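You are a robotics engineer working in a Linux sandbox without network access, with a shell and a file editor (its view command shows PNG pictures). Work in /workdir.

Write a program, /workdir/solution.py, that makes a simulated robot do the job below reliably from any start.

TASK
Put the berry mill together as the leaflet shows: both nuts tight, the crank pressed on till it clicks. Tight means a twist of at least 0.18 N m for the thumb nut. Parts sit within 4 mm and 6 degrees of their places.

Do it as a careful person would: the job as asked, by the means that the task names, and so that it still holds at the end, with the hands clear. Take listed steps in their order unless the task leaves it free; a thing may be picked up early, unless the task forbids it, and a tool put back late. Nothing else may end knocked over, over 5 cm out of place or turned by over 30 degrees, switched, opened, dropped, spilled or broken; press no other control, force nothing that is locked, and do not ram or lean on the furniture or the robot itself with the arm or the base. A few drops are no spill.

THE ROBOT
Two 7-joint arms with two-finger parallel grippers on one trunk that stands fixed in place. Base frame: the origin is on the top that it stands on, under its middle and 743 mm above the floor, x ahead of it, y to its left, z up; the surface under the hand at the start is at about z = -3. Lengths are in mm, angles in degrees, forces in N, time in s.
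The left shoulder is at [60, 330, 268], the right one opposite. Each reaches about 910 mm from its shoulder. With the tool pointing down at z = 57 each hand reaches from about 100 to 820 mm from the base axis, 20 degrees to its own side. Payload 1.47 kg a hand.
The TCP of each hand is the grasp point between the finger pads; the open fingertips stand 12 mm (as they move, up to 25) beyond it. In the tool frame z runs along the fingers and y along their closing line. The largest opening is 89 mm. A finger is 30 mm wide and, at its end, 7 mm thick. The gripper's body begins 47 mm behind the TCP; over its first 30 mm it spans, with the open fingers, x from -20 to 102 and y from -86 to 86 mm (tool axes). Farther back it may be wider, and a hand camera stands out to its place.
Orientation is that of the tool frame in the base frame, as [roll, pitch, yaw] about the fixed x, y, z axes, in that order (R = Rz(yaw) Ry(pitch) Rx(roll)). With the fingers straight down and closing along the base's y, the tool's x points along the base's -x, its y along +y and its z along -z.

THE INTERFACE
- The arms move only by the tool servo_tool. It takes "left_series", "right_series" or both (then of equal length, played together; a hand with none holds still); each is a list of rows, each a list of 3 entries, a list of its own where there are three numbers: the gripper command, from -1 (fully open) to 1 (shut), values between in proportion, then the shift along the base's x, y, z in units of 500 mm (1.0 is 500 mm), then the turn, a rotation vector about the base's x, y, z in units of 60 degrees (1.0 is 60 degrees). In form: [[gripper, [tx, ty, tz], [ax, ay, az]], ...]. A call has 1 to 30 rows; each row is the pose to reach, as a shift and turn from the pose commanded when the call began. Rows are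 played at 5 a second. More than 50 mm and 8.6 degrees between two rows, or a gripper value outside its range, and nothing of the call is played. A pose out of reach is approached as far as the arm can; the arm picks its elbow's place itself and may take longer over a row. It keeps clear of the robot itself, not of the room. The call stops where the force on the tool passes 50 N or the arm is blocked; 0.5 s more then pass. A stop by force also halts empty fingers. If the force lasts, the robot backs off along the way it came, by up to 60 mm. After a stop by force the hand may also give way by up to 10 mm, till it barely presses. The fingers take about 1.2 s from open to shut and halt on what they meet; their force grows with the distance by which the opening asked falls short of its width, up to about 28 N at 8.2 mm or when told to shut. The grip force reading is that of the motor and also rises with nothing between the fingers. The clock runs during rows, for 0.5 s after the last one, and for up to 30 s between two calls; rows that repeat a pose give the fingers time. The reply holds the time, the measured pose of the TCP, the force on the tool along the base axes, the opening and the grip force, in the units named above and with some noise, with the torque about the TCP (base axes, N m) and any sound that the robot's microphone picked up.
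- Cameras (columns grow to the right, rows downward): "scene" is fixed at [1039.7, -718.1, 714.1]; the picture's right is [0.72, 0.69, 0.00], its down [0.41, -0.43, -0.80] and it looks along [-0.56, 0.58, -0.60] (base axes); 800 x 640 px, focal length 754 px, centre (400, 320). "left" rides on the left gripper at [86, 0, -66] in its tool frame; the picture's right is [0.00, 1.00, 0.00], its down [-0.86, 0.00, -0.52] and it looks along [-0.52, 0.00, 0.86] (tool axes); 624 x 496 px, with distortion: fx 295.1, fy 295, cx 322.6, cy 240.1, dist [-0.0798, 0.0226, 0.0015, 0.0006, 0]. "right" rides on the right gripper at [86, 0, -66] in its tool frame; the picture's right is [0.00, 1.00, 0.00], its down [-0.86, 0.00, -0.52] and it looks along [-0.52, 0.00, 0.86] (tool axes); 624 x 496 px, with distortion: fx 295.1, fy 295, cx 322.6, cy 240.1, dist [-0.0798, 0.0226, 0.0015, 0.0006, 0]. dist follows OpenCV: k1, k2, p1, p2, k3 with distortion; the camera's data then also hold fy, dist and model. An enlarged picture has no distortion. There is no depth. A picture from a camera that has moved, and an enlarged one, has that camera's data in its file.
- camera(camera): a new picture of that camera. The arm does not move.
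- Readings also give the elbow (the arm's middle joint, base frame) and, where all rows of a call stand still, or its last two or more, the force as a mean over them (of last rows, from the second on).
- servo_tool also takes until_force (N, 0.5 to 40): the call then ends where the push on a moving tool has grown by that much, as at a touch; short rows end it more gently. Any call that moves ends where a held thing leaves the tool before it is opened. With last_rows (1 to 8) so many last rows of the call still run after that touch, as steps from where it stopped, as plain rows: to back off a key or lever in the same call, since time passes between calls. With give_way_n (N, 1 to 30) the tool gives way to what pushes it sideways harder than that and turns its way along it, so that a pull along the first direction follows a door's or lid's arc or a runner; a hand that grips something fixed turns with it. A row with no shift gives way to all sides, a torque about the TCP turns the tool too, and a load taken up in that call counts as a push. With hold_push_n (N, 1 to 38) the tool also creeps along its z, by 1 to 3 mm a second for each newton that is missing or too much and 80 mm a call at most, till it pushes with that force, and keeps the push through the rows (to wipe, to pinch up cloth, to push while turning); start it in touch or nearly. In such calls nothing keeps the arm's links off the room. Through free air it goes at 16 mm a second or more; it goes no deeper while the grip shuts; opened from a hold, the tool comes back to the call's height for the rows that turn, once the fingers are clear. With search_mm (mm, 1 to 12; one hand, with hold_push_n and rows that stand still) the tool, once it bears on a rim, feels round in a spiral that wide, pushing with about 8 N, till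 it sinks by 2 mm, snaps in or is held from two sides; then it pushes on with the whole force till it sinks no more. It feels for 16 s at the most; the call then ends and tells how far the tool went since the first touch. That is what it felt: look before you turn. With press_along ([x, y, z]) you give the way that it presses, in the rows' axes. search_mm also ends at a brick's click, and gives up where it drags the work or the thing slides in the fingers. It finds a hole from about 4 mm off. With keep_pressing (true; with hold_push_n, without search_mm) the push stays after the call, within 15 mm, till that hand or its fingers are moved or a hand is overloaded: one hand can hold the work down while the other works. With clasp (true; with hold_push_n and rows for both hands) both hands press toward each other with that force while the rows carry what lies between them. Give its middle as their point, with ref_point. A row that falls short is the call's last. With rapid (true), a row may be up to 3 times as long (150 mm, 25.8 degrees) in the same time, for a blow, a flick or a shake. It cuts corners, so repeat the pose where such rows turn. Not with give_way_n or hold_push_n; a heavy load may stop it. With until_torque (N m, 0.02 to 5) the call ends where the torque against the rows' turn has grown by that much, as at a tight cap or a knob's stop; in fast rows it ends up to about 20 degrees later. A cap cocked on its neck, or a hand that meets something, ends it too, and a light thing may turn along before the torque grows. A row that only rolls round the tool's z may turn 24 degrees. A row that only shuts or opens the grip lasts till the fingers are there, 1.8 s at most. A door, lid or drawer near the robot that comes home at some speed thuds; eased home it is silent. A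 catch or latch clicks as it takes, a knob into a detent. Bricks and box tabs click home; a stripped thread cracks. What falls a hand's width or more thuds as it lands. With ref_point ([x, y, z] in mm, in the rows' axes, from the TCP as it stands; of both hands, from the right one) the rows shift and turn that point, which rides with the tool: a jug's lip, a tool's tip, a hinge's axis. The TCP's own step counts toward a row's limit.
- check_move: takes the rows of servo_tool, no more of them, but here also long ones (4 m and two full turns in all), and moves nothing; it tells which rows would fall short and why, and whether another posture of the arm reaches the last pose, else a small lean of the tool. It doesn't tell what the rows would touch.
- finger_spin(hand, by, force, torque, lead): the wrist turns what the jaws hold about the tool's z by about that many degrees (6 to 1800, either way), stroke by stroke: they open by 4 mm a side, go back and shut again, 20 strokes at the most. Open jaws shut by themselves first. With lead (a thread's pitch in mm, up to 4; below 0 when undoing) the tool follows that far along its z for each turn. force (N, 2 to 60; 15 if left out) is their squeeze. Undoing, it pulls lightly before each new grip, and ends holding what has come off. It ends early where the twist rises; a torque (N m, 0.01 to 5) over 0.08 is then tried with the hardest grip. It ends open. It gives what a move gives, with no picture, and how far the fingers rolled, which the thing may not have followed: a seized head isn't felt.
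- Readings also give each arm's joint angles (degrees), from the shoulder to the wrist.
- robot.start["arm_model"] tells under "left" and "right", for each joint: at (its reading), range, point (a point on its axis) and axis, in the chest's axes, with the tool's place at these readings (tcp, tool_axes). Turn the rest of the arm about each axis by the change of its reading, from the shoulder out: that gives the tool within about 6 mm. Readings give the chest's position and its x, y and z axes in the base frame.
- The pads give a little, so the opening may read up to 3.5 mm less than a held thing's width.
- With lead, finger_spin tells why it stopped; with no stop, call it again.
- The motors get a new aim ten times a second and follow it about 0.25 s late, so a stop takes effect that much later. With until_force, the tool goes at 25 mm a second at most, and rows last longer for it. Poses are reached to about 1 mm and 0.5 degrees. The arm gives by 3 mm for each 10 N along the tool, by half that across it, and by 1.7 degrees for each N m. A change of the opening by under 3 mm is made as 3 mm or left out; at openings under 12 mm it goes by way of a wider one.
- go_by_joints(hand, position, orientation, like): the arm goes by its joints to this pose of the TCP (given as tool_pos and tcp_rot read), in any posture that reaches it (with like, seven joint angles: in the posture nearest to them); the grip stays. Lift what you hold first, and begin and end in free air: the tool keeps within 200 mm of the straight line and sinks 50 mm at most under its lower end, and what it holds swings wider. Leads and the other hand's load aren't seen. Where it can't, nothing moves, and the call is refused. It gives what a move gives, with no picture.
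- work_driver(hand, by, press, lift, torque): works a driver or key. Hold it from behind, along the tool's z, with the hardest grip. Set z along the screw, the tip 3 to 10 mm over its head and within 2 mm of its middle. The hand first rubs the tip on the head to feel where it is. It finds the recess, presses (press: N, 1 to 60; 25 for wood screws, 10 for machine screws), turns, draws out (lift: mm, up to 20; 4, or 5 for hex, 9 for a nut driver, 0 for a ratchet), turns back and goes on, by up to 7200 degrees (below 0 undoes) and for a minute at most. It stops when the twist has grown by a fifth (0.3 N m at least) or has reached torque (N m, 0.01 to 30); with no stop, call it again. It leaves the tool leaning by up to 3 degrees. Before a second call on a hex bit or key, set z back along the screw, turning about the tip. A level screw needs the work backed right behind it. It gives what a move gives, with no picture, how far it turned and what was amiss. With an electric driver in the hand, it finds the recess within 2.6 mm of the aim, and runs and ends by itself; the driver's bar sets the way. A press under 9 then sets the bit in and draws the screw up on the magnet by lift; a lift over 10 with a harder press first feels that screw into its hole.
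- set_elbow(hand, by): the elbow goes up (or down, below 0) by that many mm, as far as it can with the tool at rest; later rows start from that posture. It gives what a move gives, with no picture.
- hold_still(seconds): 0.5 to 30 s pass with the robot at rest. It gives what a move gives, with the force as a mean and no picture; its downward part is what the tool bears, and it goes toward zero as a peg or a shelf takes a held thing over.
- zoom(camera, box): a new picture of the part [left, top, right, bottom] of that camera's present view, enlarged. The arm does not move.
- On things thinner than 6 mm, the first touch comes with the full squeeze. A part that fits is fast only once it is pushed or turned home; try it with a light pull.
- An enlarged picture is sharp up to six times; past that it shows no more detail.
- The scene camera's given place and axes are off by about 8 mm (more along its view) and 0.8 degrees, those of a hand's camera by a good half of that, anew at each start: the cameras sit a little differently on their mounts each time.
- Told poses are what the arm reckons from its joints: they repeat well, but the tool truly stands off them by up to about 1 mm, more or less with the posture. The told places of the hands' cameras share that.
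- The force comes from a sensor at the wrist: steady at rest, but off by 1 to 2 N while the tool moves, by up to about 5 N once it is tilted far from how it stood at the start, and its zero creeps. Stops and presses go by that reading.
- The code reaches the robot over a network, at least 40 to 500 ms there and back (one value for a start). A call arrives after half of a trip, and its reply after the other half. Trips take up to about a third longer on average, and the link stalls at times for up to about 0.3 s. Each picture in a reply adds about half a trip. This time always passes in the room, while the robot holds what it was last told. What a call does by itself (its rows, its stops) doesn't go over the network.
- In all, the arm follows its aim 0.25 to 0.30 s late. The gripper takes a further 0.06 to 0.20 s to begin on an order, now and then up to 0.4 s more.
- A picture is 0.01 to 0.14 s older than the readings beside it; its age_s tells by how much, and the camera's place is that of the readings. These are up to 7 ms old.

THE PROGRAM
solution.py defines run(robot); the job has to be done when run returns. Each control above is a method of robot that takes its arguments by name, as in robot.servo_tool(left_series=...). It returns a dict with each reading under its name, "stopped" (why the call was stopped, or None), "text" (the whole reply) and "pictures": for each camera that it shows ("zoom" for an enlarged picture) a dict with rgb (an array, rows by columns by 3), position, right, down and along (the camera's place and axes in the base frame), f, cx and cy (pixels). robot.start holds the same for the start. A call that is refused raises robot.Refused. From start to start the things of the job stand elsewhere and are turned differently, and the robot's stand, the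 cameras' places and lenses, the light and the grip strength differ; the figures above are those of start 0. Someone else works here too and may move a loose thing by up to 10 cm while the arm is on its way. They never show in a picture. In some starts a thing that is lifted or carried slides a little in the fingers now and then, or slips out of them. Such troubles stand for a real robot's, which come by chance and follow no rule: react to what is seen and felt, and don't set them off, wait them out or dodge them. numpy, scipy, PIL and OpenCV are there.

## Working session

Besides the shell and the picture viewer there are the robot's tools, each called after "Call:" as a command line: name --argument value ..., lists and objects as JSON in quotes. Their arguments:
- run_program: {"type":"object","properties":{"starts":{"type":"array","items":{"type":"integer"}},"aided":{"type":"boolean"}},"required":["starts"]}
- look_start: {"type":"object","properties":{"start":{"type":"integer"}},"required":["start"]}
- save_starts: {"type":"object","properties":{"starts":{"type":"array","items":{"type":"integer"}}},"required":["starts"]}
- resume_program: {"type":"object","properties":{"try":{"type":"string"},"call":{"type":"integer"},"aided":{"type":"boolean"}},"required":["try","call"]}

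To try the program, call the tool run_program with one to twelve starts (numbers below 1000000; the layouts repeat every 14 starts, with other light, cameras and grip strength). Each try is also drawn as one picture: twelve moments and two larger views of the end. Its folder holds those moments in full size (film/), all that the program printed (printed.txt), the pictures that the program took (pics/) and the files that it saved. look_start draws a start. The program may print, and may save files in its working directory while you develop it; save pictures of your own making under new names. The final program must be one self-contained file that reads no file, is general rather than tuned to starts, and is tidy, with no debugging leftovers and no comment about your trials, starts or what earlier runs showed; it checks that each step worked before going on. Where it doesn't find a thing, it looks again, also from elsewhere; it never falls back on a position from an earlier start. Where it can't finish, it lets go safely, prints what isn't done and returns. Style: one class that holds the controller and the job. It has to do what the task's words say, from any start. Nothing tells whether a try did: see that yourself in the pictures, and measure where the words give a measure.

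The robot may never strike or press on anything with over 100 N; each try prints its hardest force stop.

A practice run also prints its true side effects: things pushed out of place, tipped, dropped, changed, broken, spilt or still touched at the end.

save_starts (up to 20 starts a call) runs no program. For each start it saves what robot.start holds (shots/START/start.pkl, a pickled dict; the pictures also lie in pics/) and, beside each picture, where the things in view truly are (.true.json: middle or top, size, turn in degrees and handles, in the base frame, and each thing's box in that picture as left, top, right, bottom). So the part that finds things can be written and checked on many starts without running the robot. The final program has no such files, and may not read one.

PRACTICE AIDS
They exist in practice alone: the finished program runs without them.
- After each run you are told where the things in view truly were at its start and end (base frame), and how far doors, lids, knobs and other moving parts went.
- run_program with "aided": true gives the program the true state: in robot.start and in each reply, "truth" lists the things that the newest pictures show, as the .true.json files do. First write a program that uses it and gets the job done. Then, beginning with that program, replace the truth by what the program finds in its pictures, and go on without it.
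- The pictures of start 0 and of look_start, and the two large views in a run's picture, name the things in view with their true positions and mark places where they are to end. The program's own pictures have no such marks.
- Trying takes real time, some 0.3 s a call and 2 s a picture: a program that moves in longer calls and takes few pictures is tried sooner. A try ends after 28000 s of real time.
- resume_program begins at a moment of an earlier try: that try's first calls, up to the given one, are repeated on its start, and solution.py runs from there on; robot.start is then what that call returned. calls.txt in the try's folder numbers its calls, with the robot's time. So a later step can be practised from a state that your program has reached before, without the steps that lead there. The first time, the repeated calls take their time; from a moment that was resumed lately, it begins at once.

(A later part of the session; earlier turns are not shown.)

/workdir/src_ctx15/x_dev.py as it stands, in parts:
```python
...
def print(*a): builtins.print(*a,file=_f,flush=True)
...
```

Call:
run_program --starts '[3164,3165,3166,3167,3168,3169,3170]'

```text
start 3164: the program ran to its end; ended at 1296 s after 613 calls; force stops 0; side effects: none; picture: runs/076_start3164/film.png
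truly, at the start (base frame, mm): mill frame middle [406.0, 66.0, 64.0], turned -68.0 degrees; juice pan middle [608.0, -76.0, 14.0], turned 23.0 degrees; long-shafted roller middle [179.0, -105.0, 22.0], turned -105.0 degrees; short-shafted roller middle [183.0, -36.0, 22.0], turned -105.0 degrees; bearing cap middle [406.0, -130.0, 10.0], turned 32.0 degrees; bearing cap middle [146.0, 101.0, 10.0], turned -63.0 degrees; wooden hopper middle [829.0, -193.0, 39.0], turned -172.0 degrees; thumb nut middle [47.0, 246.0, 5.0], turned -119.0 degrees; thumb nut middle [201.0, 201.0, 5.0], turned 113.0 degrees; crank middle [664.0, 87.0, 8.0], turned -1.0 degrees; leaflet middle [368.0, 331.0, 130.0], turned -4.0 degrees; roller cradle middle [174.0, -70.0, 7.0], turned -15.0 degrees
truly, at the end (base frame, mm): mill frame middle [405.0, 66.0, 64.0], turned -68.0 degrees; juice pan middle [389.0, 60.0, 28.0], turned -68.0 degrees; long-shafted roller middle [391.0, 47.0, 91.0], turned -158.0 degrees; short-shafted roller middle [423.0, 74.0, 91.0], turned 22.0 degrees; bearing cap middle [383.0, 120.0, 110.0], turned 111.0 degrees; bearing cap middle [426.0, 12.0, 110.0], turned -67.0 degrees; wooden hopper middle [405.0, 67.0, 133.0], turned -68.0 degrees; thumb nut middle [427.0, 12.0, 131.0], turned 54.0 degrees; crank middle [430.0, -51.0, 61.0], turned 24.0 degrees
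Trouble: the nut has slipped out of the fingers.
Trouble: the nut has slipped out of the fingers.
Trouble: the hopper has slipped out of the fingers.
The mill is put together.

start 3165: the simulator could not run this start; take another

start 3166: the program ran to its end; ended at 1446 s after 623 calls; force stops 0; side effects: none; picture: runs/076_start3166/film.png
truly, at the start (base frame, mm): mill frame middle [482.0, -92.0, 63.0], turned 94.0 degrees; juice pan middle [342.0, 125.0, 10.0], turned -15.0 degrees; long-shafted roller middle [755.0, 60.0, 19.0], turned 53.0 degrees; short-shafted roller middle [723.0, -6.0, 19.0], turned 53.0 degrees; bearing cap middle [668.0, -223.0, 6.0], turned 8.0 degrees; bearing cap middle [749.0, -132.0, 6.0], turned 136.0 degrees; wooden hopper middle [136.0, 7.0, 37.0], turned 175.0 degrees; thumb nut middle [649.0, -309.0, 1.0], turned 115.0 degrees; thumb nut middle [676.0, -134.0, 1.0], turned 77.0 degrees; crank middle [270.0, -92.0, 4.0], turned 169.0 degrees; leaflet middle [535.0, -443.0, 118.0], turned 175.0 degrees
truly, at the end (base frame, mm): mill frame middle [487.0, -110.0, 63.0], turned 91.0 degrees; juice pan middle [505.0, -110.0, 25.0], turned 91.0 degrees; long-shafted roller middle [508.0, -97.0, 92.0], turned 1.0 degrees; short-shafted roller middle [467.0, -110.0, 92.0], turned -179.0 degrees; bearing cap middle [488.0, -172.0, 112.0], turned -89.0 degrees; bearing cap middle [486.0, -49.0, 112.0], turned 91.0 degrees; wooden hopper middle [488.0, -111.0, 137.0], turned 91.0 degrees; thumb nut middle [486.0, -49.0, 134.0], turned -38.0 degrees; thumb nut middle [488.0, -172.0, 134.0], turned -121.0 degrees; crank middle [507.0, 15.0, 60.0], turned -177.0 degrees
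Trouble: the crank is not in its seat.
Trouble: the crank has not clicked.
Trouble: the crank is not in its seat.
Trouble: the crank has not clicked.
Trouble: the crank lies askew in the fingers.
The mill is put together.

start 3167: the program ran to its end; ended at 1007 s after 455 calls; force stops 0; side effects: none; picture: runs/076_start3167/film.png
truly, at the start (base frame, mm): mill frame middle [427.0, 68.0, 59.0], turned 50.0 degrees; juice pan middle [138.0, 161.0, 9.0], turned 24.0 degrees; long-shafted roller middle [545.0, 431.0, 18.0], turned 154.0 degrees; short-shafted roller middle [612.0, 414.0, 18.0], turned 154.0 degrees; bearing cap middle [553.0, 212.0, 5.0], turned 30.0 degrees; bearing cap middle [313.0, 350.0, 5.0], turned -37.0 degrees; wooden hopper middle [95.0, -130.0, 35.0], turned -169.0 degrees; thumb nut middle [571.0, 563.0, 0.0], turned -45.0 degrees; thumb nut middle [689.0, 211.0, 0.0], turned -51.0 degrees; crank middle [229.0, -34.0, 3.0], turned -125.0 degrees; leaflet middle [725.0, 39.0, 118.0], turned -134.0 degrees; roller cradle middle [580.0, 430.0, 2.0], turned -116.0 degrees
truly, at the end (base frame, mm): mill frame middle [377.0, 109.0, 59.0], turned 45.0 degrees; juice pan middle [389.0, 97.0, 23.0], turned 45.0 degrees; long-shafted roller middle [400.0, 104.0, 87.0], turned -45.0 degrees; short-shafted roller middle [365.0, 124.0, 87.0], turned 135.0 degrees; bearing cap middle [336.0, 68.0, 106.0], turned 45.0 degrees; bearing cap middle [419.0, 151.0, 106.0], turned -135.0 degrees; wooden hopper middle [379.0, 110.0, 129.0], turned -135.0 degrees; thumb nut middle [336.0, 68.0, 127.0], turned -41.0 degrees; thumb nut middle [419.0, 151.0, 127.0], turned -3.0 degrees; crank middle [475.0, 180.0,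 56.0], turned 139.0 degrees
The mill is put together.

start 3168: the program ran to its end; ended at 998 s after 415 calls; force stops 0; side effects: none; picture: runs/076_start3168/film.png
truly, at the start (base frame, mm): mill frame middle [390.0, -177.0, 69.0], turned 30.0 degrees; juice pan middle [418.0, -416.0, 16.0], turned -27.0 degrees; long-shafted roller middle [140.0, -88.0, 25.0], turned -114.0 degrees; short-shafted roller middle [155.0, -17.0, 25.0], turned -114.0 degrees; bearing cap middle [317.0, 168.0, 13.0], turned -113.0 degrees; bearing cap middle [271.0, -2.0, 13.0], turned 38.0 degrees; wooden hopper middle [565.0, -656.0, 43.0], turned -133.0 degrees; thumb nut middle [292.0, 54.0, 7.0], turned -59.0 degrees; thumb nut middle [218.0, 144.0, 7.0], turned -16.0 degrees; crank middle [511.0, -287.0, 10.0], turned -54.0 degrees; leaflet middle [648.0, -6.0, 129.0], turned -45.0 degrees; roller cradle middle [140.0, -51.0, 9.0], turned -24.0 degrees
truly, at the end (base frame, mm): mill frame middle [390.0, -177.0, 69.0], turned 30.0 degrees; juice pan middle [400.0, -191.0, 31.0], turned 30.0 degrees; long-shafted roller middle [412.0, -188.0, 97.0], turned -60.0 degrees; short-shafted roller middle [380.0, -158.0, 97.0], turned 120.0 degrees; bearing cap middle [442.0, -146.0, 117.0], turned -150.0 degrees; bearing cap middle [338.0, -207.0, 117.0], turned 30.0 degrees; wooden hopper middle [391.0, -177.0, 141.0], turned -150.0 degrees; thumb nut middle [337.0, -207.0, 138.0], turned 59.0 degrees; thumb nut middle [442.0, -146.0, 138.0], turned 27.0 degrees; crank middle [507.0, -133.0, 66.0], turned 121.0 degrees
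The mill is put together.

start 3169: the program ran to its end; ended at 1055 s after 457 calls; force stops 0; side effects: none; picture: runs/076_start3169/film.png
truly, at the start (base frame, mm): mill frame middle [481.0, 83.0, 67.0], turned -165.0 degrees; juice pan middle [638.0, -198.0, 14.0], turned 61.0 degrees; long-shafted roller middle [237.0, -124.0, 23.0], turned -78.0 degrees; short-shafted roller middle [207.0, -57.0, 23.0], turned -78.0 degrees; bearing cap middle [474.0, -147.0, 10.0], turned -91.0 degrees; bearing cap middle [211.0, 90.0, 10.0], turned 61.0 degrees; wooden hopper middle [900.0, 121.0, 41.0], turned -137.0 degrees; thumb nut middle [424.0, 221.0, 5.0], turned -57.0 degrees; thumb nut middle [280.0, 162.0, 5.0], turned 53.0 degrees; crank middle [695.0, 223.0, 8.0], turned 5.0 degrees; leaflet middle [411.0, 362.0, 134.0], turned 2.0 degrees; roller cradle middle [215.0, -94.0, 7.0], turned 12.0 degrees
truly, at the end (base frame, mm): mill frame middle [568.0, 47.0, 67.0], turned -154.0 degrees; juice pan middle [560.0, 63.0, 29.0], turned -154.0 degrees; long-shafted roller middle [547.0, 61.0, 96.0], turned 116.0 degrees; short-shafted roller middle [577.0, 29.0, 96.0], turned -64.0 degrees; bearing cap middle [624.0, 74.0, 116.0], turned -155.0 degrees; bearing cap middle [512.0, 21.0, 116.0], turned 26.0 degrees; wooden hopper middle [568.0, 47.0, 141.0], turned -154.0 degrees; thumb nut middle [624.0, 74.0, 138.0], turned -173.0 degrees; thumb nut middle [512.0, 21.0, 138.0], turned -25.0 degrees; crank middle [447.0, 12.0, 64.0], turned -63.0 degrees
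Trouble: the nut is not where it was.
The mill is put together.

start 3170: the program ran to its end; ended at 1188 s after 482 calls; force stops 0; side effects: none; picture: runs/076_start3170/film.png
truly, at the start (base frame, mm): mill frame middle [319.0, 249.0, 61.0], turned 177.0 degrees; long-shafted roller middle [215.0, 503.0, 17.0], turned 167.0 degrees; short-shafted roller middle [287.0, 501.0, 17.0], turned 167.0 degrees; bearing cap middle [552.0, 439.0, 4.0], turned -122.0 degrees; wooden hopper middle [428.0, -263.0, 35.0], turned 88.0 degrees; thumb nut middle [312.0, 390.0, -1.0], turned -174.0 degrees; thumb nut middle [410.0, 447.0, -1.0], turned 15.0 degrees; crank middle [383.0, -45.0, 1.0], turned -59.0 degrees; leaflet middle [568.0, 132.0, 131.0], turned -87.0 degrees; roller cradle middle [251.0, 509.0, 0.0], turned -103.0 degrees
truly, at the end (base frame, mm): mill frame middle [326.0, 109.0, 61.0], turned 152.0 degrees; juice pan middle [335.0, 124.0, 23.0], turned 153.0 degrees; long-shafted roller middle [325.0, 134.0, 89.0], turned 62.0 degrees; short-shafted roller middle [316.0, 91.0, 89.0], turned 62.0 degrees; bearing cap middle [380.0, 81.0, 109.0], turned 152.0 degrees; bearing cap middle [272.0, 137.0, 109.0], turned 152.0 degrees; wooden hopper middle [327.0, 108.0, 133.0], turned -28.0 degrees; thumb nut middle [272.0, 138.0, 130.0], turned 166.0 degrees; thumb nut middle [380.0, 81.0, 130.0], turned 2.0 degrees; crank middle [227.0, 186.0, 58.0], turned 61.0 degrees; roller cradle middle [251.0, 509.0, 0.0], turned -103.0 degrees
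Trouble: the nut is not where it was.
The mill is put together.
```

```bash
cd /workdir && cmp solution.py final_v8.py && echo same && wc solution.py && ls runs | tail -12 && ls runs/076_start3164 && ls runs/076_start3164/pics | tail -30
```

```text
same
  2455  16048 133418 solution.py
075_start5032
075_start5033
075_start5037
075_start5041
075_start5076
075_start5084
076_start3164
076_start3166
076_start3167
076_start3168
076_start3169
076_start3170
calls.txt
film
film.png
pics
printed.txt
solution.py
605_zoom.json
605_zoom.png
606_zoom.json
606_zoom.png
608_zoom.json
608_zoom.png
609_zoom.json
609_zoom.png
615_zoom.json
615_zoom.png
620_zoom.json
620_zoom.png
621_zoom.json
621_zoom.png
623_zoom.json
623_zoom.png
625_zoom.json
625_zoom.png
630_zoom.json
630_zoom.png
632_zoom.json
632_zoom.png
633_zoom.json
633_zoom.png
635_zoom.json
635_zoom.png
636_zoom.json
636_zoom.png
646_zoom.json
646_zoom.png
```

```bash
cd /workdir && cat runs/076_start3164/printed.txt; tail -60 runs/076_start3164/calls.txt | cut -c1-160; cat runs/076_start3166/printed.txt
```

```text
Trouble: the nut has slipped out of the fingers.
Trouble: the nut has slipped out of the fingers.
Trouble: the hopper has slipped out of the fingers.
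The mill is put together.
554 1188.7 s servo_tool
555 1193.8 s servo_tool
556 1194.9 s servo_tool
557 1196.7 s servo_tool
558 1198.3 s servo_tool
559 1198.4 s zoom
560 1202.0 s go_by_joints
561 1203.8 s go_by_joints
562 1206.2 s servo_tool
563 1208.3 s go_by_joints
564 1208.4 s zoom
565 1208.6 s zoom
566 1210.0 s servo_tool
567 1210.1 s zoom
568 1213.4 s servo_tool
569 1213.5 s zoom
570 1216.3 s servo_tool
571 1217.9 s servo_tool
572 1220.3 s servo_tool
573 1220.4 s zoom
574 1223.0 s go_by_joints
575 1223.1 s zoom
576 1223.2 s zoom
577 1226.1 s servo_tool
578 1226.3 s zoom
579 1226.4 s zoom
580 1227.7 s servo_tool
581 1229.3 s servo_tool
582 1231.0 s servo_tool
583 1232.0 s servo_tool
584 1233.0 s servo_tool
585 1234.1 s servo_tool
586 1240.8 s servo_tool
587 1242.8 s servo_tool
588 1244.4 s servo_tool
589 1244.5 s zoom
590 1247.3 s servo_tool
591 1250.2 s go_by_joints
592 1252.7 s go_by_joints
593 1253.6 s go_by_joints
594 1255.6 s servo_tool
595 1257.6 s go_by_joints
596 1260.2 s go_by_joints
597 1261.3 s servo_tool
598 1264.1 s servo_tool
599 1266.6 s servo_tool
600 1267.7 s servo_tool
601 1269.7 s servo_tool
602 1272.5 s servo_tool
603 1275.1 s servo_tool
604 1276.3 s servo_tool
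605 1278.1 s servo_tool
606 1279.9 s servo_tool
607 1281.7 s servo_tool
608 1283.2 s servo_tool
609 1285.3 s servo_tool
610 1287.5 s servo_tool
611 1290.8 s go_by_joints
612 1293.4 s go_by_joints
613 1296.0 s go_by_joints
Trouble: the crank is not in its seat.
Trouble: the crank has not clicked.
Trouble: the crank is not in its seat.
Trouble: the crank has not clicked.
Trouble: the crank lies askew in the fingers.
The mill is put together.
```

View /workdir/runs/076_start3166/film.png

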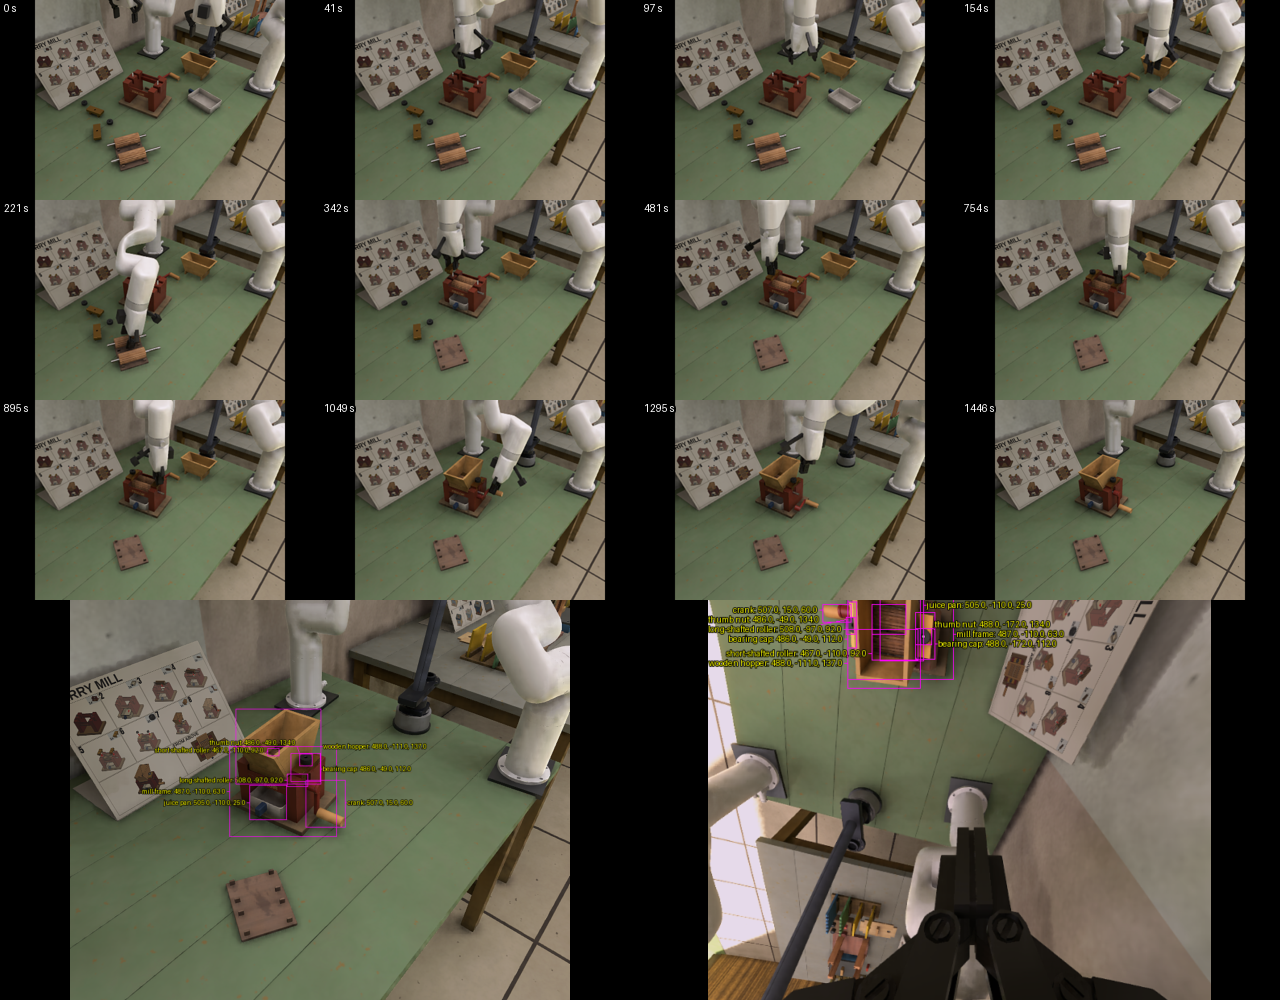

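```bash
cd /workdir && python3 -c "
from PIL import Image
import glob
fs=sorted(glob.glob('runs/076_start3164/pics/*.png'))[-20:]
W=Image.new('RGB',(5*300,4*240))
for i,f in enumerate(fs):
    im=Image.open(f).convert('RGB'); im.thumbnail((300,240)); W.paste(im,((i%5)*300,(i//5)*240))
W.save('m3164.png'); print([f[-12:] for f in fs])
"; cat endchk.py
```

```text
['593_zoom.png', '594_zoom.png', '596_zoom.png', '598_zoom.png', '602_zoom.png', '605_zoom.png', '606_zoom.png', '608_zoom.png', '609_zoom.png', '615_zoom.png', '620_zoom.png', '621_zoom.png', '623_zoom.png', '625_zoom.png', '630_zoom.png', '632_zoom.png', '633_zoom.png', '635_zoom.png', '636_zoom.png', '646_zoom.png']
# usage: lines "start: name x y z yaw; ..." on stdin ; frame first
import sys,numpy as np
for line in sys.stdin:
    if not line.strip(): continue
    s,rest=line.split(':');it=[p.split() for p in rest.split(';')]
    f=np.array(it[0][1:],float);a=np.radians(f[3]);R=np.array([[np.cos(a),np.sin(a),0],[-np.sin(a),np.cos(a),0],[0,0,1]])
    print(s,' '.join(f"{p[0]}{np.round(R@(np.array(p[1:4],float)-f[:3])).astype(int).tolist()}".replace(' ','')+(f"y{(float(p[4])-f[3]+45)%90-45:.0f}" if len(p)>4 else '') for p in it[1:]))
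```

View /workdir/m3164.png

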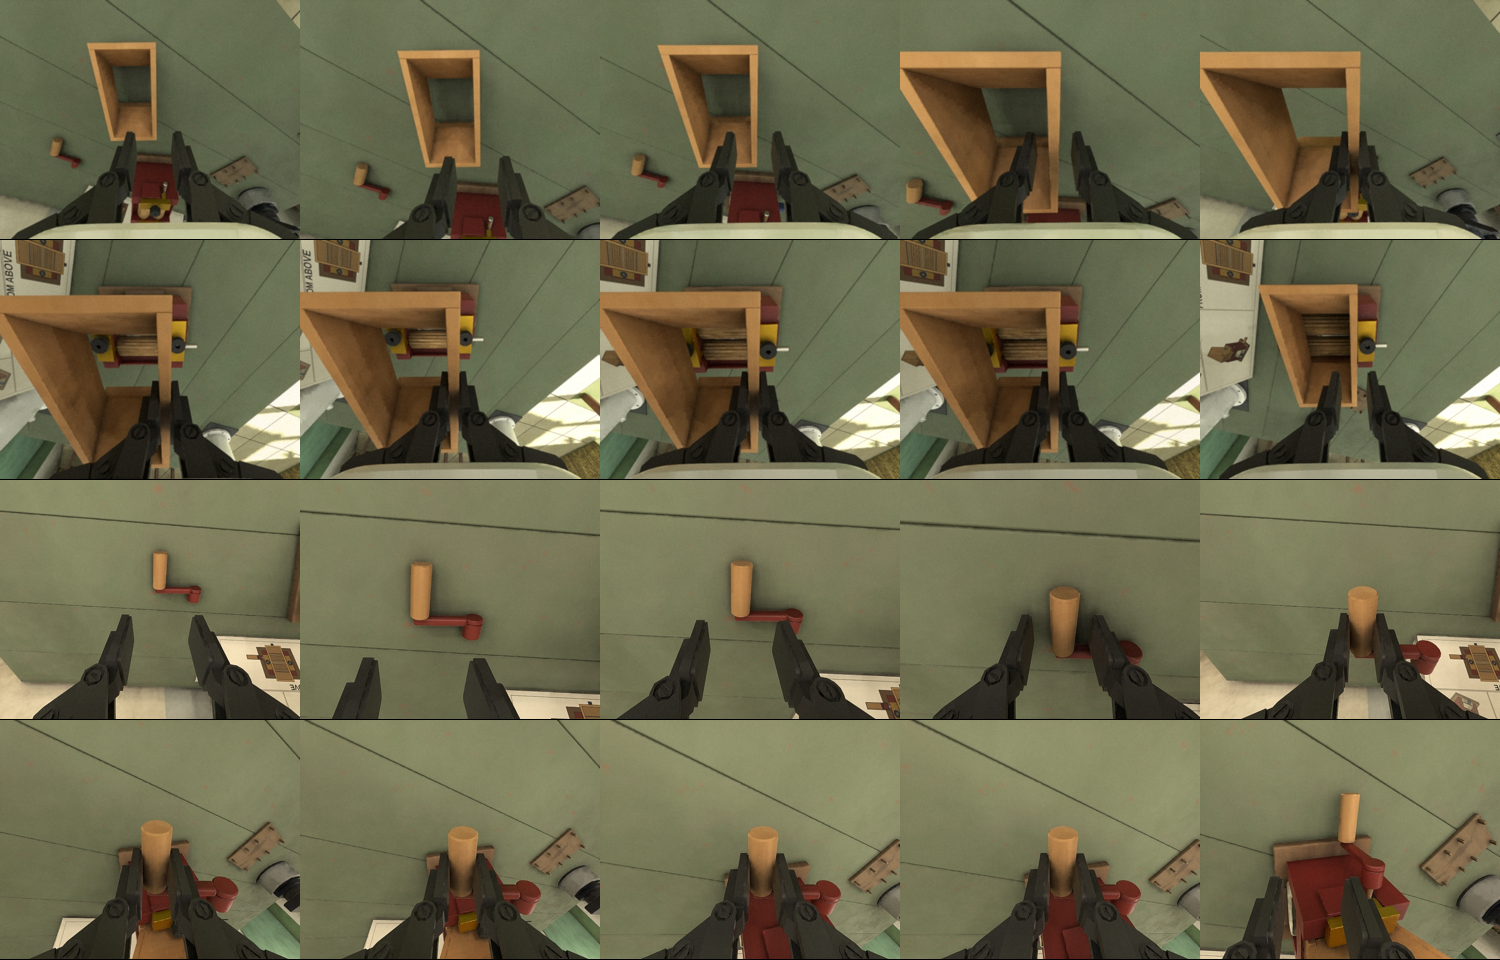

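Call:
run_program --starts '[3171,3172,3173,3174,3175,3176,3177,3179]'

```text
start 3171: the program ran to its end; ended at 1336 s after 508 calls; force stops 0; side effects: none; picture: runs/077_start3171/film.png
truly, at the start (base frame, mm): mill frame middle [404.0, 14.0, 68.0], turned 46.0 degrees; juice pan middle [272.0, 144.0, 15.0], turned 46.0 degrees; long-shafted roller middle [507.0, 390.0, 25.0], turned 130.0 degrees; short-shafted roller middle [564.0, 345.0, 25.0], turned 130.0 degrees; bearing cap middle [347.0, 199.0, 12.0], turned 49.0 degrees; bearing cap middle [292.0, 367.0, 12.0], turned 59.0 degrees; wooden hopper middle [139.0, -83.0, 42.0], turned -51.0 degrees; thumb nut middle [519.0, 106.0, 6.0], turned -15.0 degrees; thumb nut middle [682.0, 446.0, 6.0], turned 26.0 degrees; crank middle [274.0, -128.0, 9.0], turned -141.0 degrees; leaflet middle [593.0, -99.0, 135.0], turned -137.0 degrees; roller cradle middle [540.0, 374.0, 8.0], turned -140.0 degrees
truly, at the end (base frame, mm): mill frame middle [355.0, 108.0, 68.0], turned 43.0 degrees; juice pan middle [366.0, 95.0, 30.0], turned 43.0 degrees; long-shafted roller middle [378.0, 102.0, 96.0], turned -47.0 degrees; short-shafted roller middle [342.0, 125.0, 96.0], turned 133.0 degrees; bearing cap middle [311.0, 67.0, 116.0], turned 43.0 degrees; bearing cap middle [399.0, 150.0, 116.0], turned 43.0 degrees; wooden hopper middle [355.0, 108.0, 140.0], turned -137.0 degrees; thumb nut middle [399.0, 150.0, 137.0], turned -65.0 degrees; thumb nut middle [311.0, 67.0, 137.0], turned -50.0 degrees; crank middle [458.0, 177.0, 65.0], turned -50.0 degrees
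The mill is put together.

start 3172: the program ran to its end; ended at 1206 s after 585 calls; force stops 0; side effects: none; picture: runs/077_start3172/film.png
truly, at the start (base frame, mm): mill frame middle [491.0, -247.0, 66.0], turned 8.0 degrees; juice pan middle [603.0, -43.0, 15.0], turned 129.0 degrees; long-shafted roller middle [277.0, -122.0, 24.0], turned -84.0 degrees; short-shafted roller middle [255.0, -56.0, 24.0], turned -84.0 degrees; bearing cap middle [412.0, -42.0, 12.0], turned -56.0 degrees; bearing cap middle [189.0, 75.0, 12.0], turned 18.0 degrees; wooden hopper middle [912.0, -210.0, 41.0], turned -112.0 degrees; thumb nut middle [329.0, -276.0, 6.0], turned -137.0 degrees; thumb nut middle [540.0, 95.0, 6.0], turned 21.0 degrees; crank middle [851.0, -69.0, 9.0], turned -6.0 degrees; leaflet middle [613.0, 232.0, 127.0], turned -7.0 degrees; roller cradle middle [259.0, -91.0, 8.0], turned 6.0 degrees
truly, at the end (base frame, mm): mill frame middle [491.0, -247.0, 66.0], turned 8.0 degrees; juice pan middle [494.0, -263.0, 29.0], turned 8.0 degrees; long-shafted roller middle [506.0, -265.0, 93.0], turned -82.0 degrees; short-shafted roller middle [487.0, -227.0, 93.0], turned -82.0 degrees; bearing cap middle [433.0, -255.0, 113.0], turned 8.0 degrees; bearing cap middle [549.0, -239.0, 113.0], turned -172.0 degrees; wooden hopper middle [491.0, -246.0, 136.0], turned -172.0 degrees; thumb nut middle [549.0, -239.0, 133.0], turned -17.0 degrees; thumb nut middle [433.0, -255.0, 133.0], turned 180.0 degrees; crank middle [611.0, -250.0, 63.0], turned -86.0 degrees
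Trouble: the pan has slipped out of the fingers.
Trouble: the pan has slipped out of the fingers.
Trouble: the cap has slipped out of the fingers.
Trouble: the crank has slipped out of the fingers.
The mill is put together.

start 3173: the program ran to its end; ended at 1492 s after 623 calls; force stops 0; side effects: none; picture: runs/077_start3173/film.png
truly, at the start (base frame, mm): mill frame middle [157.0, -66.0, 65.0], turned -108.0 degrees; juice pan middle [372.0, -201.0, 15.0], turned 122.0 degrees; long-shafted roller middle [189.0, 137.0, 24.0], turned -164.0 degrees; short-shafted roller middle [251.0, 169.0, 24.0], turned -164.0 degrees; bearing cap middle [337.0, 155.0, 11.0], turned -19.0 degrees; bearing cap middle [429.0, 63.0, 11.0], turned -158.0 degrees; wooden hopper middle [189.0, -540.0, 41.0], turned 178.0 degrees; thumb nut middle [489.0, -35.0, 6.0], turned 18.0 degrees; thumb nut middle [270.0, -113.0, 6.0], turned 98.0 degrees; crank middle [256.0, -379.0, 9.0], turned -74.0 degrees; leaflet middle [620.0, -234.0, 131.0], turned -107.0 degrees
truly, at the end (base frame, mm): mill frame middle [291.0, -101.0, 65.0], turned -131.0 degrees; juice pan middle [278.0, -90.0, 29.0], turned -131.0 degrees; long-shafted roller middle [268.0, -98.0, 93.0], turned 139.0 degrees; short-shafted roller middle [307.0, -114.0, 93.0], turned 139.0 degrees; bearing cap middle [253.0, -145.0, 112.0], turned 49.0 degrees; bearing cap middle [330.0, -56.0, 112.0], turned -131.0 degrees; wooden hopper middle [291.0, -101.0, 136.0], turned -131.0 degrees; thumb nut middle [253.0, -146.0, 133.0], turned -76.0 degrees; thumb nut middle [329.0, -57.0, 133.0], turned -49.0 degrees; crank middle [199.0, -178.0, 62.0], turned 139.0 degrees
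Trouble: the short roller has slipped out of the fingers.
Trouble: the short roller has slipped out of the fingers.
Trouble: the short roller is not between the fingers as it should be.
Trouble: the short roller is not between the fingers as it should be.
Trouble: the open fingers do not get round the short roller.
Trouble: the crank has slipped out of the fingers.
The mill is put together.

start 3174: the program ran to its end; ended at 1279 s after 502 calls; force stops 0; side effects: none; picture: runs/077_start3174/film.png
truly, at the start (base frame, mm): mill frame middle [149.0, 70.0, 62.0], turned 106.0 degrees; juice pan middle [369.0, -387.0, 13.0], turned -92.0 degrees; long-shafted roller middle [198.0, 307.0, 21.0], turned -163.0 degrees; short-shafted roller middle [258.0, 341.0, 21.0], turned -163.0 degrees; bearing cap middle [379.0, 247.0, 9.0], turned -2.0 degrees; bearing cap middle [448.0, 198.0, 9.0], turned -134.0 degrees; wooden hopper middle [474.0, 23.0, 38.0], turned -51.0 degrees; thumb nut middle [524.0, 258.0, 4.0], turned -58.0 degrees; thumb nut middle [379.0, 579.0, 4.0], turned 138.0 degrees; crank middle [402.0, -217.0, 7.0], turned -107.0 degrees; leaflet middle [682.0, 114.0, 124.0], turned -83.0 degrees; roller cradle middle [224.0, 330.0, 6.0], turned -73.0 degrees
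truly, at the end (base frame, mm): mill frame middle [279.0, 17.0, 62.0], turned 89.0 degrees; juice pan middle [296.0, 17.0, 27.0], turned 89.0 degrees; long-shafted roller middle [298.0, 28.0, 89.0], turned -1.0 degrees; short-shafted roller middle [260.0, 18.0, 89.0], turned 179.0 degrees; bearing cap middle [280.0, 73.0, 108.0], turned 89.0 degrees; bearing cap middle [278.0, -40.0, 108.0], turned -91.0 degrees; wooden hopper middle [279.0, 17.0, 131.0], turned -91.0 degrees; thumb nut middle [280.0, 74.0, 128.0], turned -127.0 degrees; thumb nut middle [277.0, -41.0, 128.0], turned 0.0 degrees; crank middle [301.0, 132.0, 59.0], turned -180.0 degrees; roller cradle middle [225.0, 330.0, 6.0], turned -73.0 degrees
The mill is put together.

start 3175: the program ran to its end; ended at 954 s after 422 calls; force stops 0; side effects: none; picture: runs/077_start3175/film.png
truly, at the start (base frame, mm): mill frame middle [522.0, -68.0, 65.0], turned 170.0 degrees; juice pan middle [556.0, -292.0, 16.0], turned 22.0 degrees; long-shafted roller middle [220.0, -71.0, 25.0], turned -101.0 degrees; short-shafted roller middle [219.0, -3.0, 25.0], turned -101.0 degrees; bearing cap middle [129.0, 129.0, 12.0], turned 151.0 degrees; bearing cap middle [260.0, 133.0, 12.0], turned 110.0 degrees; wooden hopper middle [845.0, -254.0, 41.0], turned 143.0 degrees; thumb nut middle [506.0, 92.0, 7.0], turned -141.0 degrees; thumb nut middle [309.0, -235.0, 7.0], turned -121.0 degrees; crank middle [730.0, -113.0, 10.0], turned 17.0 degrees; leaflet middle [536.0, 246.0, 130.0], turned -21.0 degrees; roller cradle middle [213.0, -38.0, 9.0], turned -11.0 degrees
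truly, at the end (base frame, mm): mill frame middle [522.0, -68.0, 65.0], turned 170.0 degrees; juice pan middle [526.0, -52.0, 30.0], turned 170.0 degrees; long-shafted roller middle [514.0, -47.0, 92.0], turned 80.0 degrees; short-shafted roller middle [518.0, -87.0, 92.0], turned -100.0 degrees; bearing cap middle [466.0, -58.0, 111.0], turned 170.0 degrees; bearing cap middle [579.0, -78.0, 111.0], turned 170.0 degrees; wooden hopper middle [524.0, -68.0, 134.0], turned 170.0 degrees; thumb nut middle [579.0, -78.0, 131.0], turned -161.0 degrees; thumb nut middle [466.0, -58.0, 131.0], turned 116.0 degrees; crank middle [412.0, -29.0, 63.0], turned 78.0 degrees
The mill is put together.

start 3176: the program ran to its end; ended at 1301 s after 497 calls; force stops 0; side effects: none; picture: runs/077_start3176/film.png
truly, at the start (base frame, mm): mill frame middle [355.0, -199.0, 62.0], turned -85.0 degrees; juice pan middle [469.0, -398.0, 12.0], turned -15.0 degrees; long-shafted roller middle [122.0, -81.0, 21.0], turned -158.0 degrees; short-shafted roller middle [180.0, -41.0, 21.0], turned -158.0 degrees; bearing cap middle [23.0, 148.0, 8.0], turned -62.0 degrees; bearing cap middle [320.0, 16.0, 8.0], turned -128.0 degrees; wooden hopper middle [604.0, -566.0, 38.0], turned -135.0 degrees; thumb nut middle [276.0, 97.0, 3.0], turned -115.0 degrees; thumb nut middle [363.0, 49.0, 3.0], turned 78.0 degrees; crank middle [693.0, -88.0, 5.0], turned -60.0 degrees; leaflet middle [505.0, 165.0, 128.0], turned -39.0 degrees
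truly, at the end (base frame, mm): mill frame middle [445.0, -202.0, 62.0], turned -82.0 degrees; juice pan middle [426.0, -205.0, 26.0], turned -82.0 degrees; long-shafted roller middle [427.0, -217.0, 90.0], turned -172.0 degrees; short-shafted roller middle [464.0, -200.0, 90.0], turned -172.0 degrees; bearing cap middle [453.0, -260.0, 109.0], turned 98.0 degrees; bearing cap middle [437.0, -144.0, 109.0], turned -83.0 degrees; wooden hopper middle [444.0, -201.0, 133.0], turned -83.0 degrees; thumb nut middle [452.0, -260.0, 130.0], turned -176.0 degrees; thumb nut middle [437.0, -144.0, 130.0], turned 85.0 degrees; crank middle [441.0, -322.0, 59.0], turned 8.0 degrees
Trouble: the cap is not where it was.
The mill is put together.

start 3177: the program ran to its end; ended at 1034 s after 437 calls; force stops 0; side effects: none; picture: runs/077_start3177/film.png
truly, at the start (base frame, mm): mill frame middle [502.0, -193.0, 62.0], turned 142.0 degrees; juice pan middle [733.0, -144.0, 9.0], turned -28.0 degrees; long-shafted roller middle [174.0, -41.0, 18.0], turned -134.0 degrees; short-shafted roller middle [213.0, 22.0, 18.0], turned -134.0 degrees; bearing cap middle [444.0, 21.0, 5.0], turned -66.0 degrees; bearing cap middle [132.0, 190.0, 5.0], turned 105.0 degrees; wooden hopper middle [913.0, -158.0, 36.0], turned -163.0 degrees; thumb nut middle [592.0, 73.0, -1.0], turned -53.0 degrees; thumb nut middle [366.0, 7.0, -1.0], turned 44.0 degrees; crank middle [722.0, 21.0, 2.0], turned 1.0 degrees; leaflet middle [559.0, 248.0, 120.0], turned -18.0 degrees; roller cradle middle [187.0, -6.0, 1.0], turned -44.0 degrees
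truly, at the end (base frame, mm): mill frame middle [502.0, -193.0, 62.0], turned 142.0 degrees; juice pan middle [512.0, -179.0, 24.0], turned 142.0 degrees; long-shafted roller middle [505.0, -169.0, 91.0], turned 52.0 degrees; short-shafted roller middle [489.0, -210.0, 91.0], turned 52.0 degrees; bearing cap middle [551.0, -232.0, 111.0], turned -38.0 degrees; bearing cap middle [453.0, -154.0, 111.0], turned 142.0 degrees; wooden hopper middle [502.0, -194.0, 136.0], turned 142.0 degrees; thumb nut middle [551.0, -231.0, 133.0], turned -77.0 degrees; thumb nut middle [453.0, -155.0, 133.0], turned 24.0 degrees; crank middle [417.0, -100.0, 59.0], turned 51.0 degrees
The mill is put together.

start 3179: the program ran to its end; ended at 1079 s after 490 calls; force stops 0; side effects: none; picture: runs/077_start3179/film.png
truly, at the start (base frame, mm): mill frame middle [244.0, 314.0, 67.0], turned -94.0 degrees; juice pan middle [155.0, 69.0, 16.0], turned -151.0 degrees; long-shafted roller middle [355.0, 517.0, 25.0], turned -163.0 degrees; short-shafted roller middle [417.0, 551.0, 25.0], turned -163.0 degrees; bearing cap middle [401.0, 161.0, 13.0], turned 166.0 degrees; bearing cap middle [106.0, 477.0, 13.0], turned 139.0 degrees; wooden hopper middle [286.0, -164.0, 42.0], turned 142.0 degrees; thumb nut middle [515.0, 546.0, 7.0], turned -178.0 degrees; thumb nut middle [399.0, 259.0, 7.0], turned 128.0 degrees; crank middle [546.0, 14.0, 10.0], turned -108.0 degrees; leaflet middle [636.0, 297.0, 125.0], turned -89.0 degrees; roller cradle middle [382.0, 540.0, 9.0], turned -73.0 degrees
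truly, at the end (base frame, mm): mill frame middle [345.0, 166.0, 67.0], turned -73.0 degrees; juice pan middle [329.0, 162.0, 30.0], turned -72.0 degrees; long-shafted roller middle [330.0, 148.0, 94.0], turned -163.0 degrees; short-shafted roller middle [364.0, 171.0, 94.0], turned 17.0 degrees; bearing cap middle [328.0, 221.0, 114.0], turned -73.0 degrees; bearing cap middle [363.0, 110.0, 114.0], turned 107.0 degrees; wooden hopper middle [345.0, 166.0, 137.0], turned -72.0 degrees; thumb nut middle [328.0, 222.0, 134.0], turned -38.0 degrees; thumb nut middle [363.0, 109.0, 134.0], turned -117.0 degrees; crank middle [361.0, 46.0, 64.0], turned 22.0 degrees; roller cradle middle [382.0, 540.0, 9.0], turned -73.0 degrees; front wall middle [201.0, -903.0, 64.0], turned -92.0 degrees
The mill is put together.
```

```bash
cd /workdir && python3 endchk.py <<'E'
3171: f 355 108 68 43; pan 366 95 30 43; L 378 102 96 -47; S 342 125 96 133; cap 311 67 116 43; cap 399 150 116 43; hop 355 108 140 -137; nut 399 150 137; nut 311 67 137; cr 458 177 65 -50
3172: f 491 -247 66 8; pan 494 -263 29 8; L 506 -265 93 -82; S 487 -227 93 -82; cap 433 -255 113 8; cap 549 -239 113 -172; hop 491 -246 136 -172; nut 549 -239 133; nut 433 -255 133; cr 611 -250 63 -86
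3173: f 291 -101 65 -131; pan 278 -90 29 -131; L 268 -98 93 139; S 307 -114 93 139; cap 253 -145 112 49; cap 330 -56 112 -131; hop 291 -101 136 -131; nut 253 -146 133; nut 329 -57 133; cr 199 -178 62 139
3174: f 279 17 62 89; pan 296 17 27 89; L 298 28 89 -1; S 260 18 89 179; cap 280 73 108 89; cap 278 -40 108 -91; hop 279 17 131 -91; nut 280 74 128; nut 277 -41 128; cr 301 132 59 -180
3175: f 522 -68 65 170; pan 526 -52 30 170; L 514 -47 92 80; S 518 -87 92 -100; cap 466 -58 111 170; cap 579 -78 111 170; hop 524 -68 134 170; nut 579 -78 131; nut 466 -58 131; cr 412 -29 63 78
3176: f 445 -202 62 -82; pan 426 -205 26 -82; L 427 -217 90 -172; S 464 -200 90 -172; cap 453 -260 109 98; cap 437 -144 109 -83; hop 444 -201 133 -83; nut 452 -260 130; nut 437 -144 130; cr 441 -322 59 8
3177: f 502 -193 62 142; pan 512 -179 24 142; L 505 -169 91 52; S 489 -210 91 52; cap 551 -232 111 -38; cap 453 -154 111 142; hop 502 -194 136 142; nut 551 -231 133; nut 453 -155 133; cr 417 -100 59 51
3179: f 345 166 67 -73; pan 329 162 30 -72; L 330 148 94 -163; S 364 171 94 17; cap 328 221 114 -73; cap 363 110 114 107; hop 345 166 137 -72; nut 328 222 134; nut 363 109 134; cr 361 46 64 22
3166: f 487 -110 63 91; pan 505 -110 25; L 508 -97 92; S 467 -110 92; cap 486 -49 112; cap 488 -172 112; hop 488 -111 137; nut 486 -49 134; nut 488 -172 134; cr 507 15 60
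E
python3 -c "
from PIL import Image
import glob
ds=sorted(glob.glob('runs/076_start*'))+sorted(glob.glob('runs/077_start*'))
W=Image.new('RGB',(4*450,4*360))
for i,d in enumerate(ds):
    im=Image.open(d+'/film.png').convert('RGB').crop((70,600,570,1000)).resize((450,360)); W.paste(im,((i%4)*450,(i//4)*360))
W.save('ends_final.png'); print([d[-4:] for d in ds])
"
for d in runs/076_start* runs/077_start*; do cmp -s $d/solution.py final_v8.py && s=v8 || s=OTHER; echo "$d $s slips=$(grep -c slipped $d/printed.txt) $(grep -v slipped $d/printed.txt | tr '\n' '|' | cut -c1-260)"; done; cmp solution.py final_v8.py && echo same; grep -nE "open\(|pickle|truth|start [0-9]|print\(" solution.py
```

```text
3171 pan[-1,-17,-38]y0 L[13,-20,28]y0 S[2,21,28]y0 cap[-60,0,48]y0 cap[61,1,48]y0 hop[0,0,72]y0 nut[61,1,69] nut[-60,0,69] cr[122,-20,-3]y-3
3172 pan[1,-16,-37]y0 L[12,-20,27]y0 S[-1,20,27]y0 cap[-59,0,47]y0 cap[59,0,47]y0 hop[0,1,70]y0 nut[59,0,67] nut[-59,0,67] cr[118,-20,-3]y-4
3173 pan[0,-17,-36]y0 L[13,-19,28]y0 S[-1,21,28]y0 cap[58,0,47]y0 cap[-60,0,47]y0 hop[0,0,71]y0 nut[59,1,68] nut[-58,0,68] cr[118,-19,-3]y0
3174 pan[0,-17,-35]y0 L[11,-19,27]y0 S[1,19,27]y0 cap[56,0,46]y0 cap[-57,0,46]y0 hop[0,0,69]y0 nut[57,0,66] nut[-58,1,66] cr[115,-20,-3]y1
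3175 pan[-1,-16,-35]y0 L[12,-19,27]y0 S[1,19,27]y0 cap[57,0,46]y0 cap[-58,0,46]y0 hop[-2,0,69]y0 nut[-58,0,66] nut[57,0,66] cr[115,-19,-2]y-2
3176 pan[0,-19,-36]y0 L[12,-20,28]y0 S[1,19,28]y0 cap[59,0,47]y0 cap[-59,0,47]y-1 hop[-1,-1,71]y-1 nut[58,-1,68] nut[-59,0,68] cr[118,-21,-3]y0
3177 pan[1,-17,-38]y0 L[12,-21,29]y0 S[0,21,29]y0 cap[-63,1,49]y0 cap[63,-1,49]y0 hop[-1,1,74]y0 nut[-62,0,71] nut[62,0,71] cr[124,-21,-3]y-1
3179 pan[-1,-16,-37]y1 L[13,-20,27]y0 S[1,20,27]y0 cap[-58,0,47]y0 cap[59,1,47]y0 hop[0,0,70]y1 nut[-59,0,67] nut[60,1,67] cr[119,-20,-3]y5
3166 pan[0,-18,-38] L[13,-21,29] S[0,20,29] cap[61,0,49] cap[-62,0,49] hop[-1,-1,74] nut[61,0,71] nut[-62,0,71] cr[125,-22,-3]
['3164', '3166', '3167', '3168', '3169', '3170', '3171', '3172', '3173', '3174', '3175', '3176', '3177', '3179']
runs/076_start3164 v8 slips=3 The mill is put together.|
runs/076_start3166 v8 slips=0 Trouble: the crank is not in its seat.|Trouble: the crank has not clicked.|Trouble: the crank is not in its seat.|Trouble: the crank has not clicked.|Trouble: the crank lies askew in the fingers.|The mill is put together.|
runs/076_start3167 v8 slips=0 The mill is put together.|
runs/076_start3168 v8 slips=0 The mill is put together.|
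runs/076_start3169 v8 slips=0 Trouble: the nut is not where it was.|The mill is put together.|
runs/076_start3170 v8 slips=0 Trouble: the nut is not where it was.|The mill is put together.|
runs/077_start3171 v8 slips=0 The mill is put together.|
runs/077_start3172 v8 slips=4 The mill is put together.|
runs/077_start3173 v8 slips=3 Trouble: the short roller is not between the fingers as it should be.|Trouble: the short roller is not between the fingers as it should be.|Trouble: the open fingers do not get round the short roller.|The mill is put together.|
runs/077_start3174 v8 slips=0 The mill is put together.|
runs/077_start3175 v8 slips=0 The mill is put together.|
runs/077_start3176 v8 slips=0 Trouble: the cap is not where it was.|The mill is put together.|
runs/077_start3177 v8 slips=0 The mill is put together.|
runs/077_start3179 v8 slips=0 The mill is put together.|
same
2104:    def pulls_into_the_open(self, thing):
2121:        ways, pulls = [], self.pulls_into_the_open(thing)[:4]
2425:                print(f"Trouble: {mishap}.")
2448:            print(f"Giving up: {trouble}.")
2451:            print("Not done: " + ", ".join(to_do) + "." if to_do else "The mill is put together.")
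```

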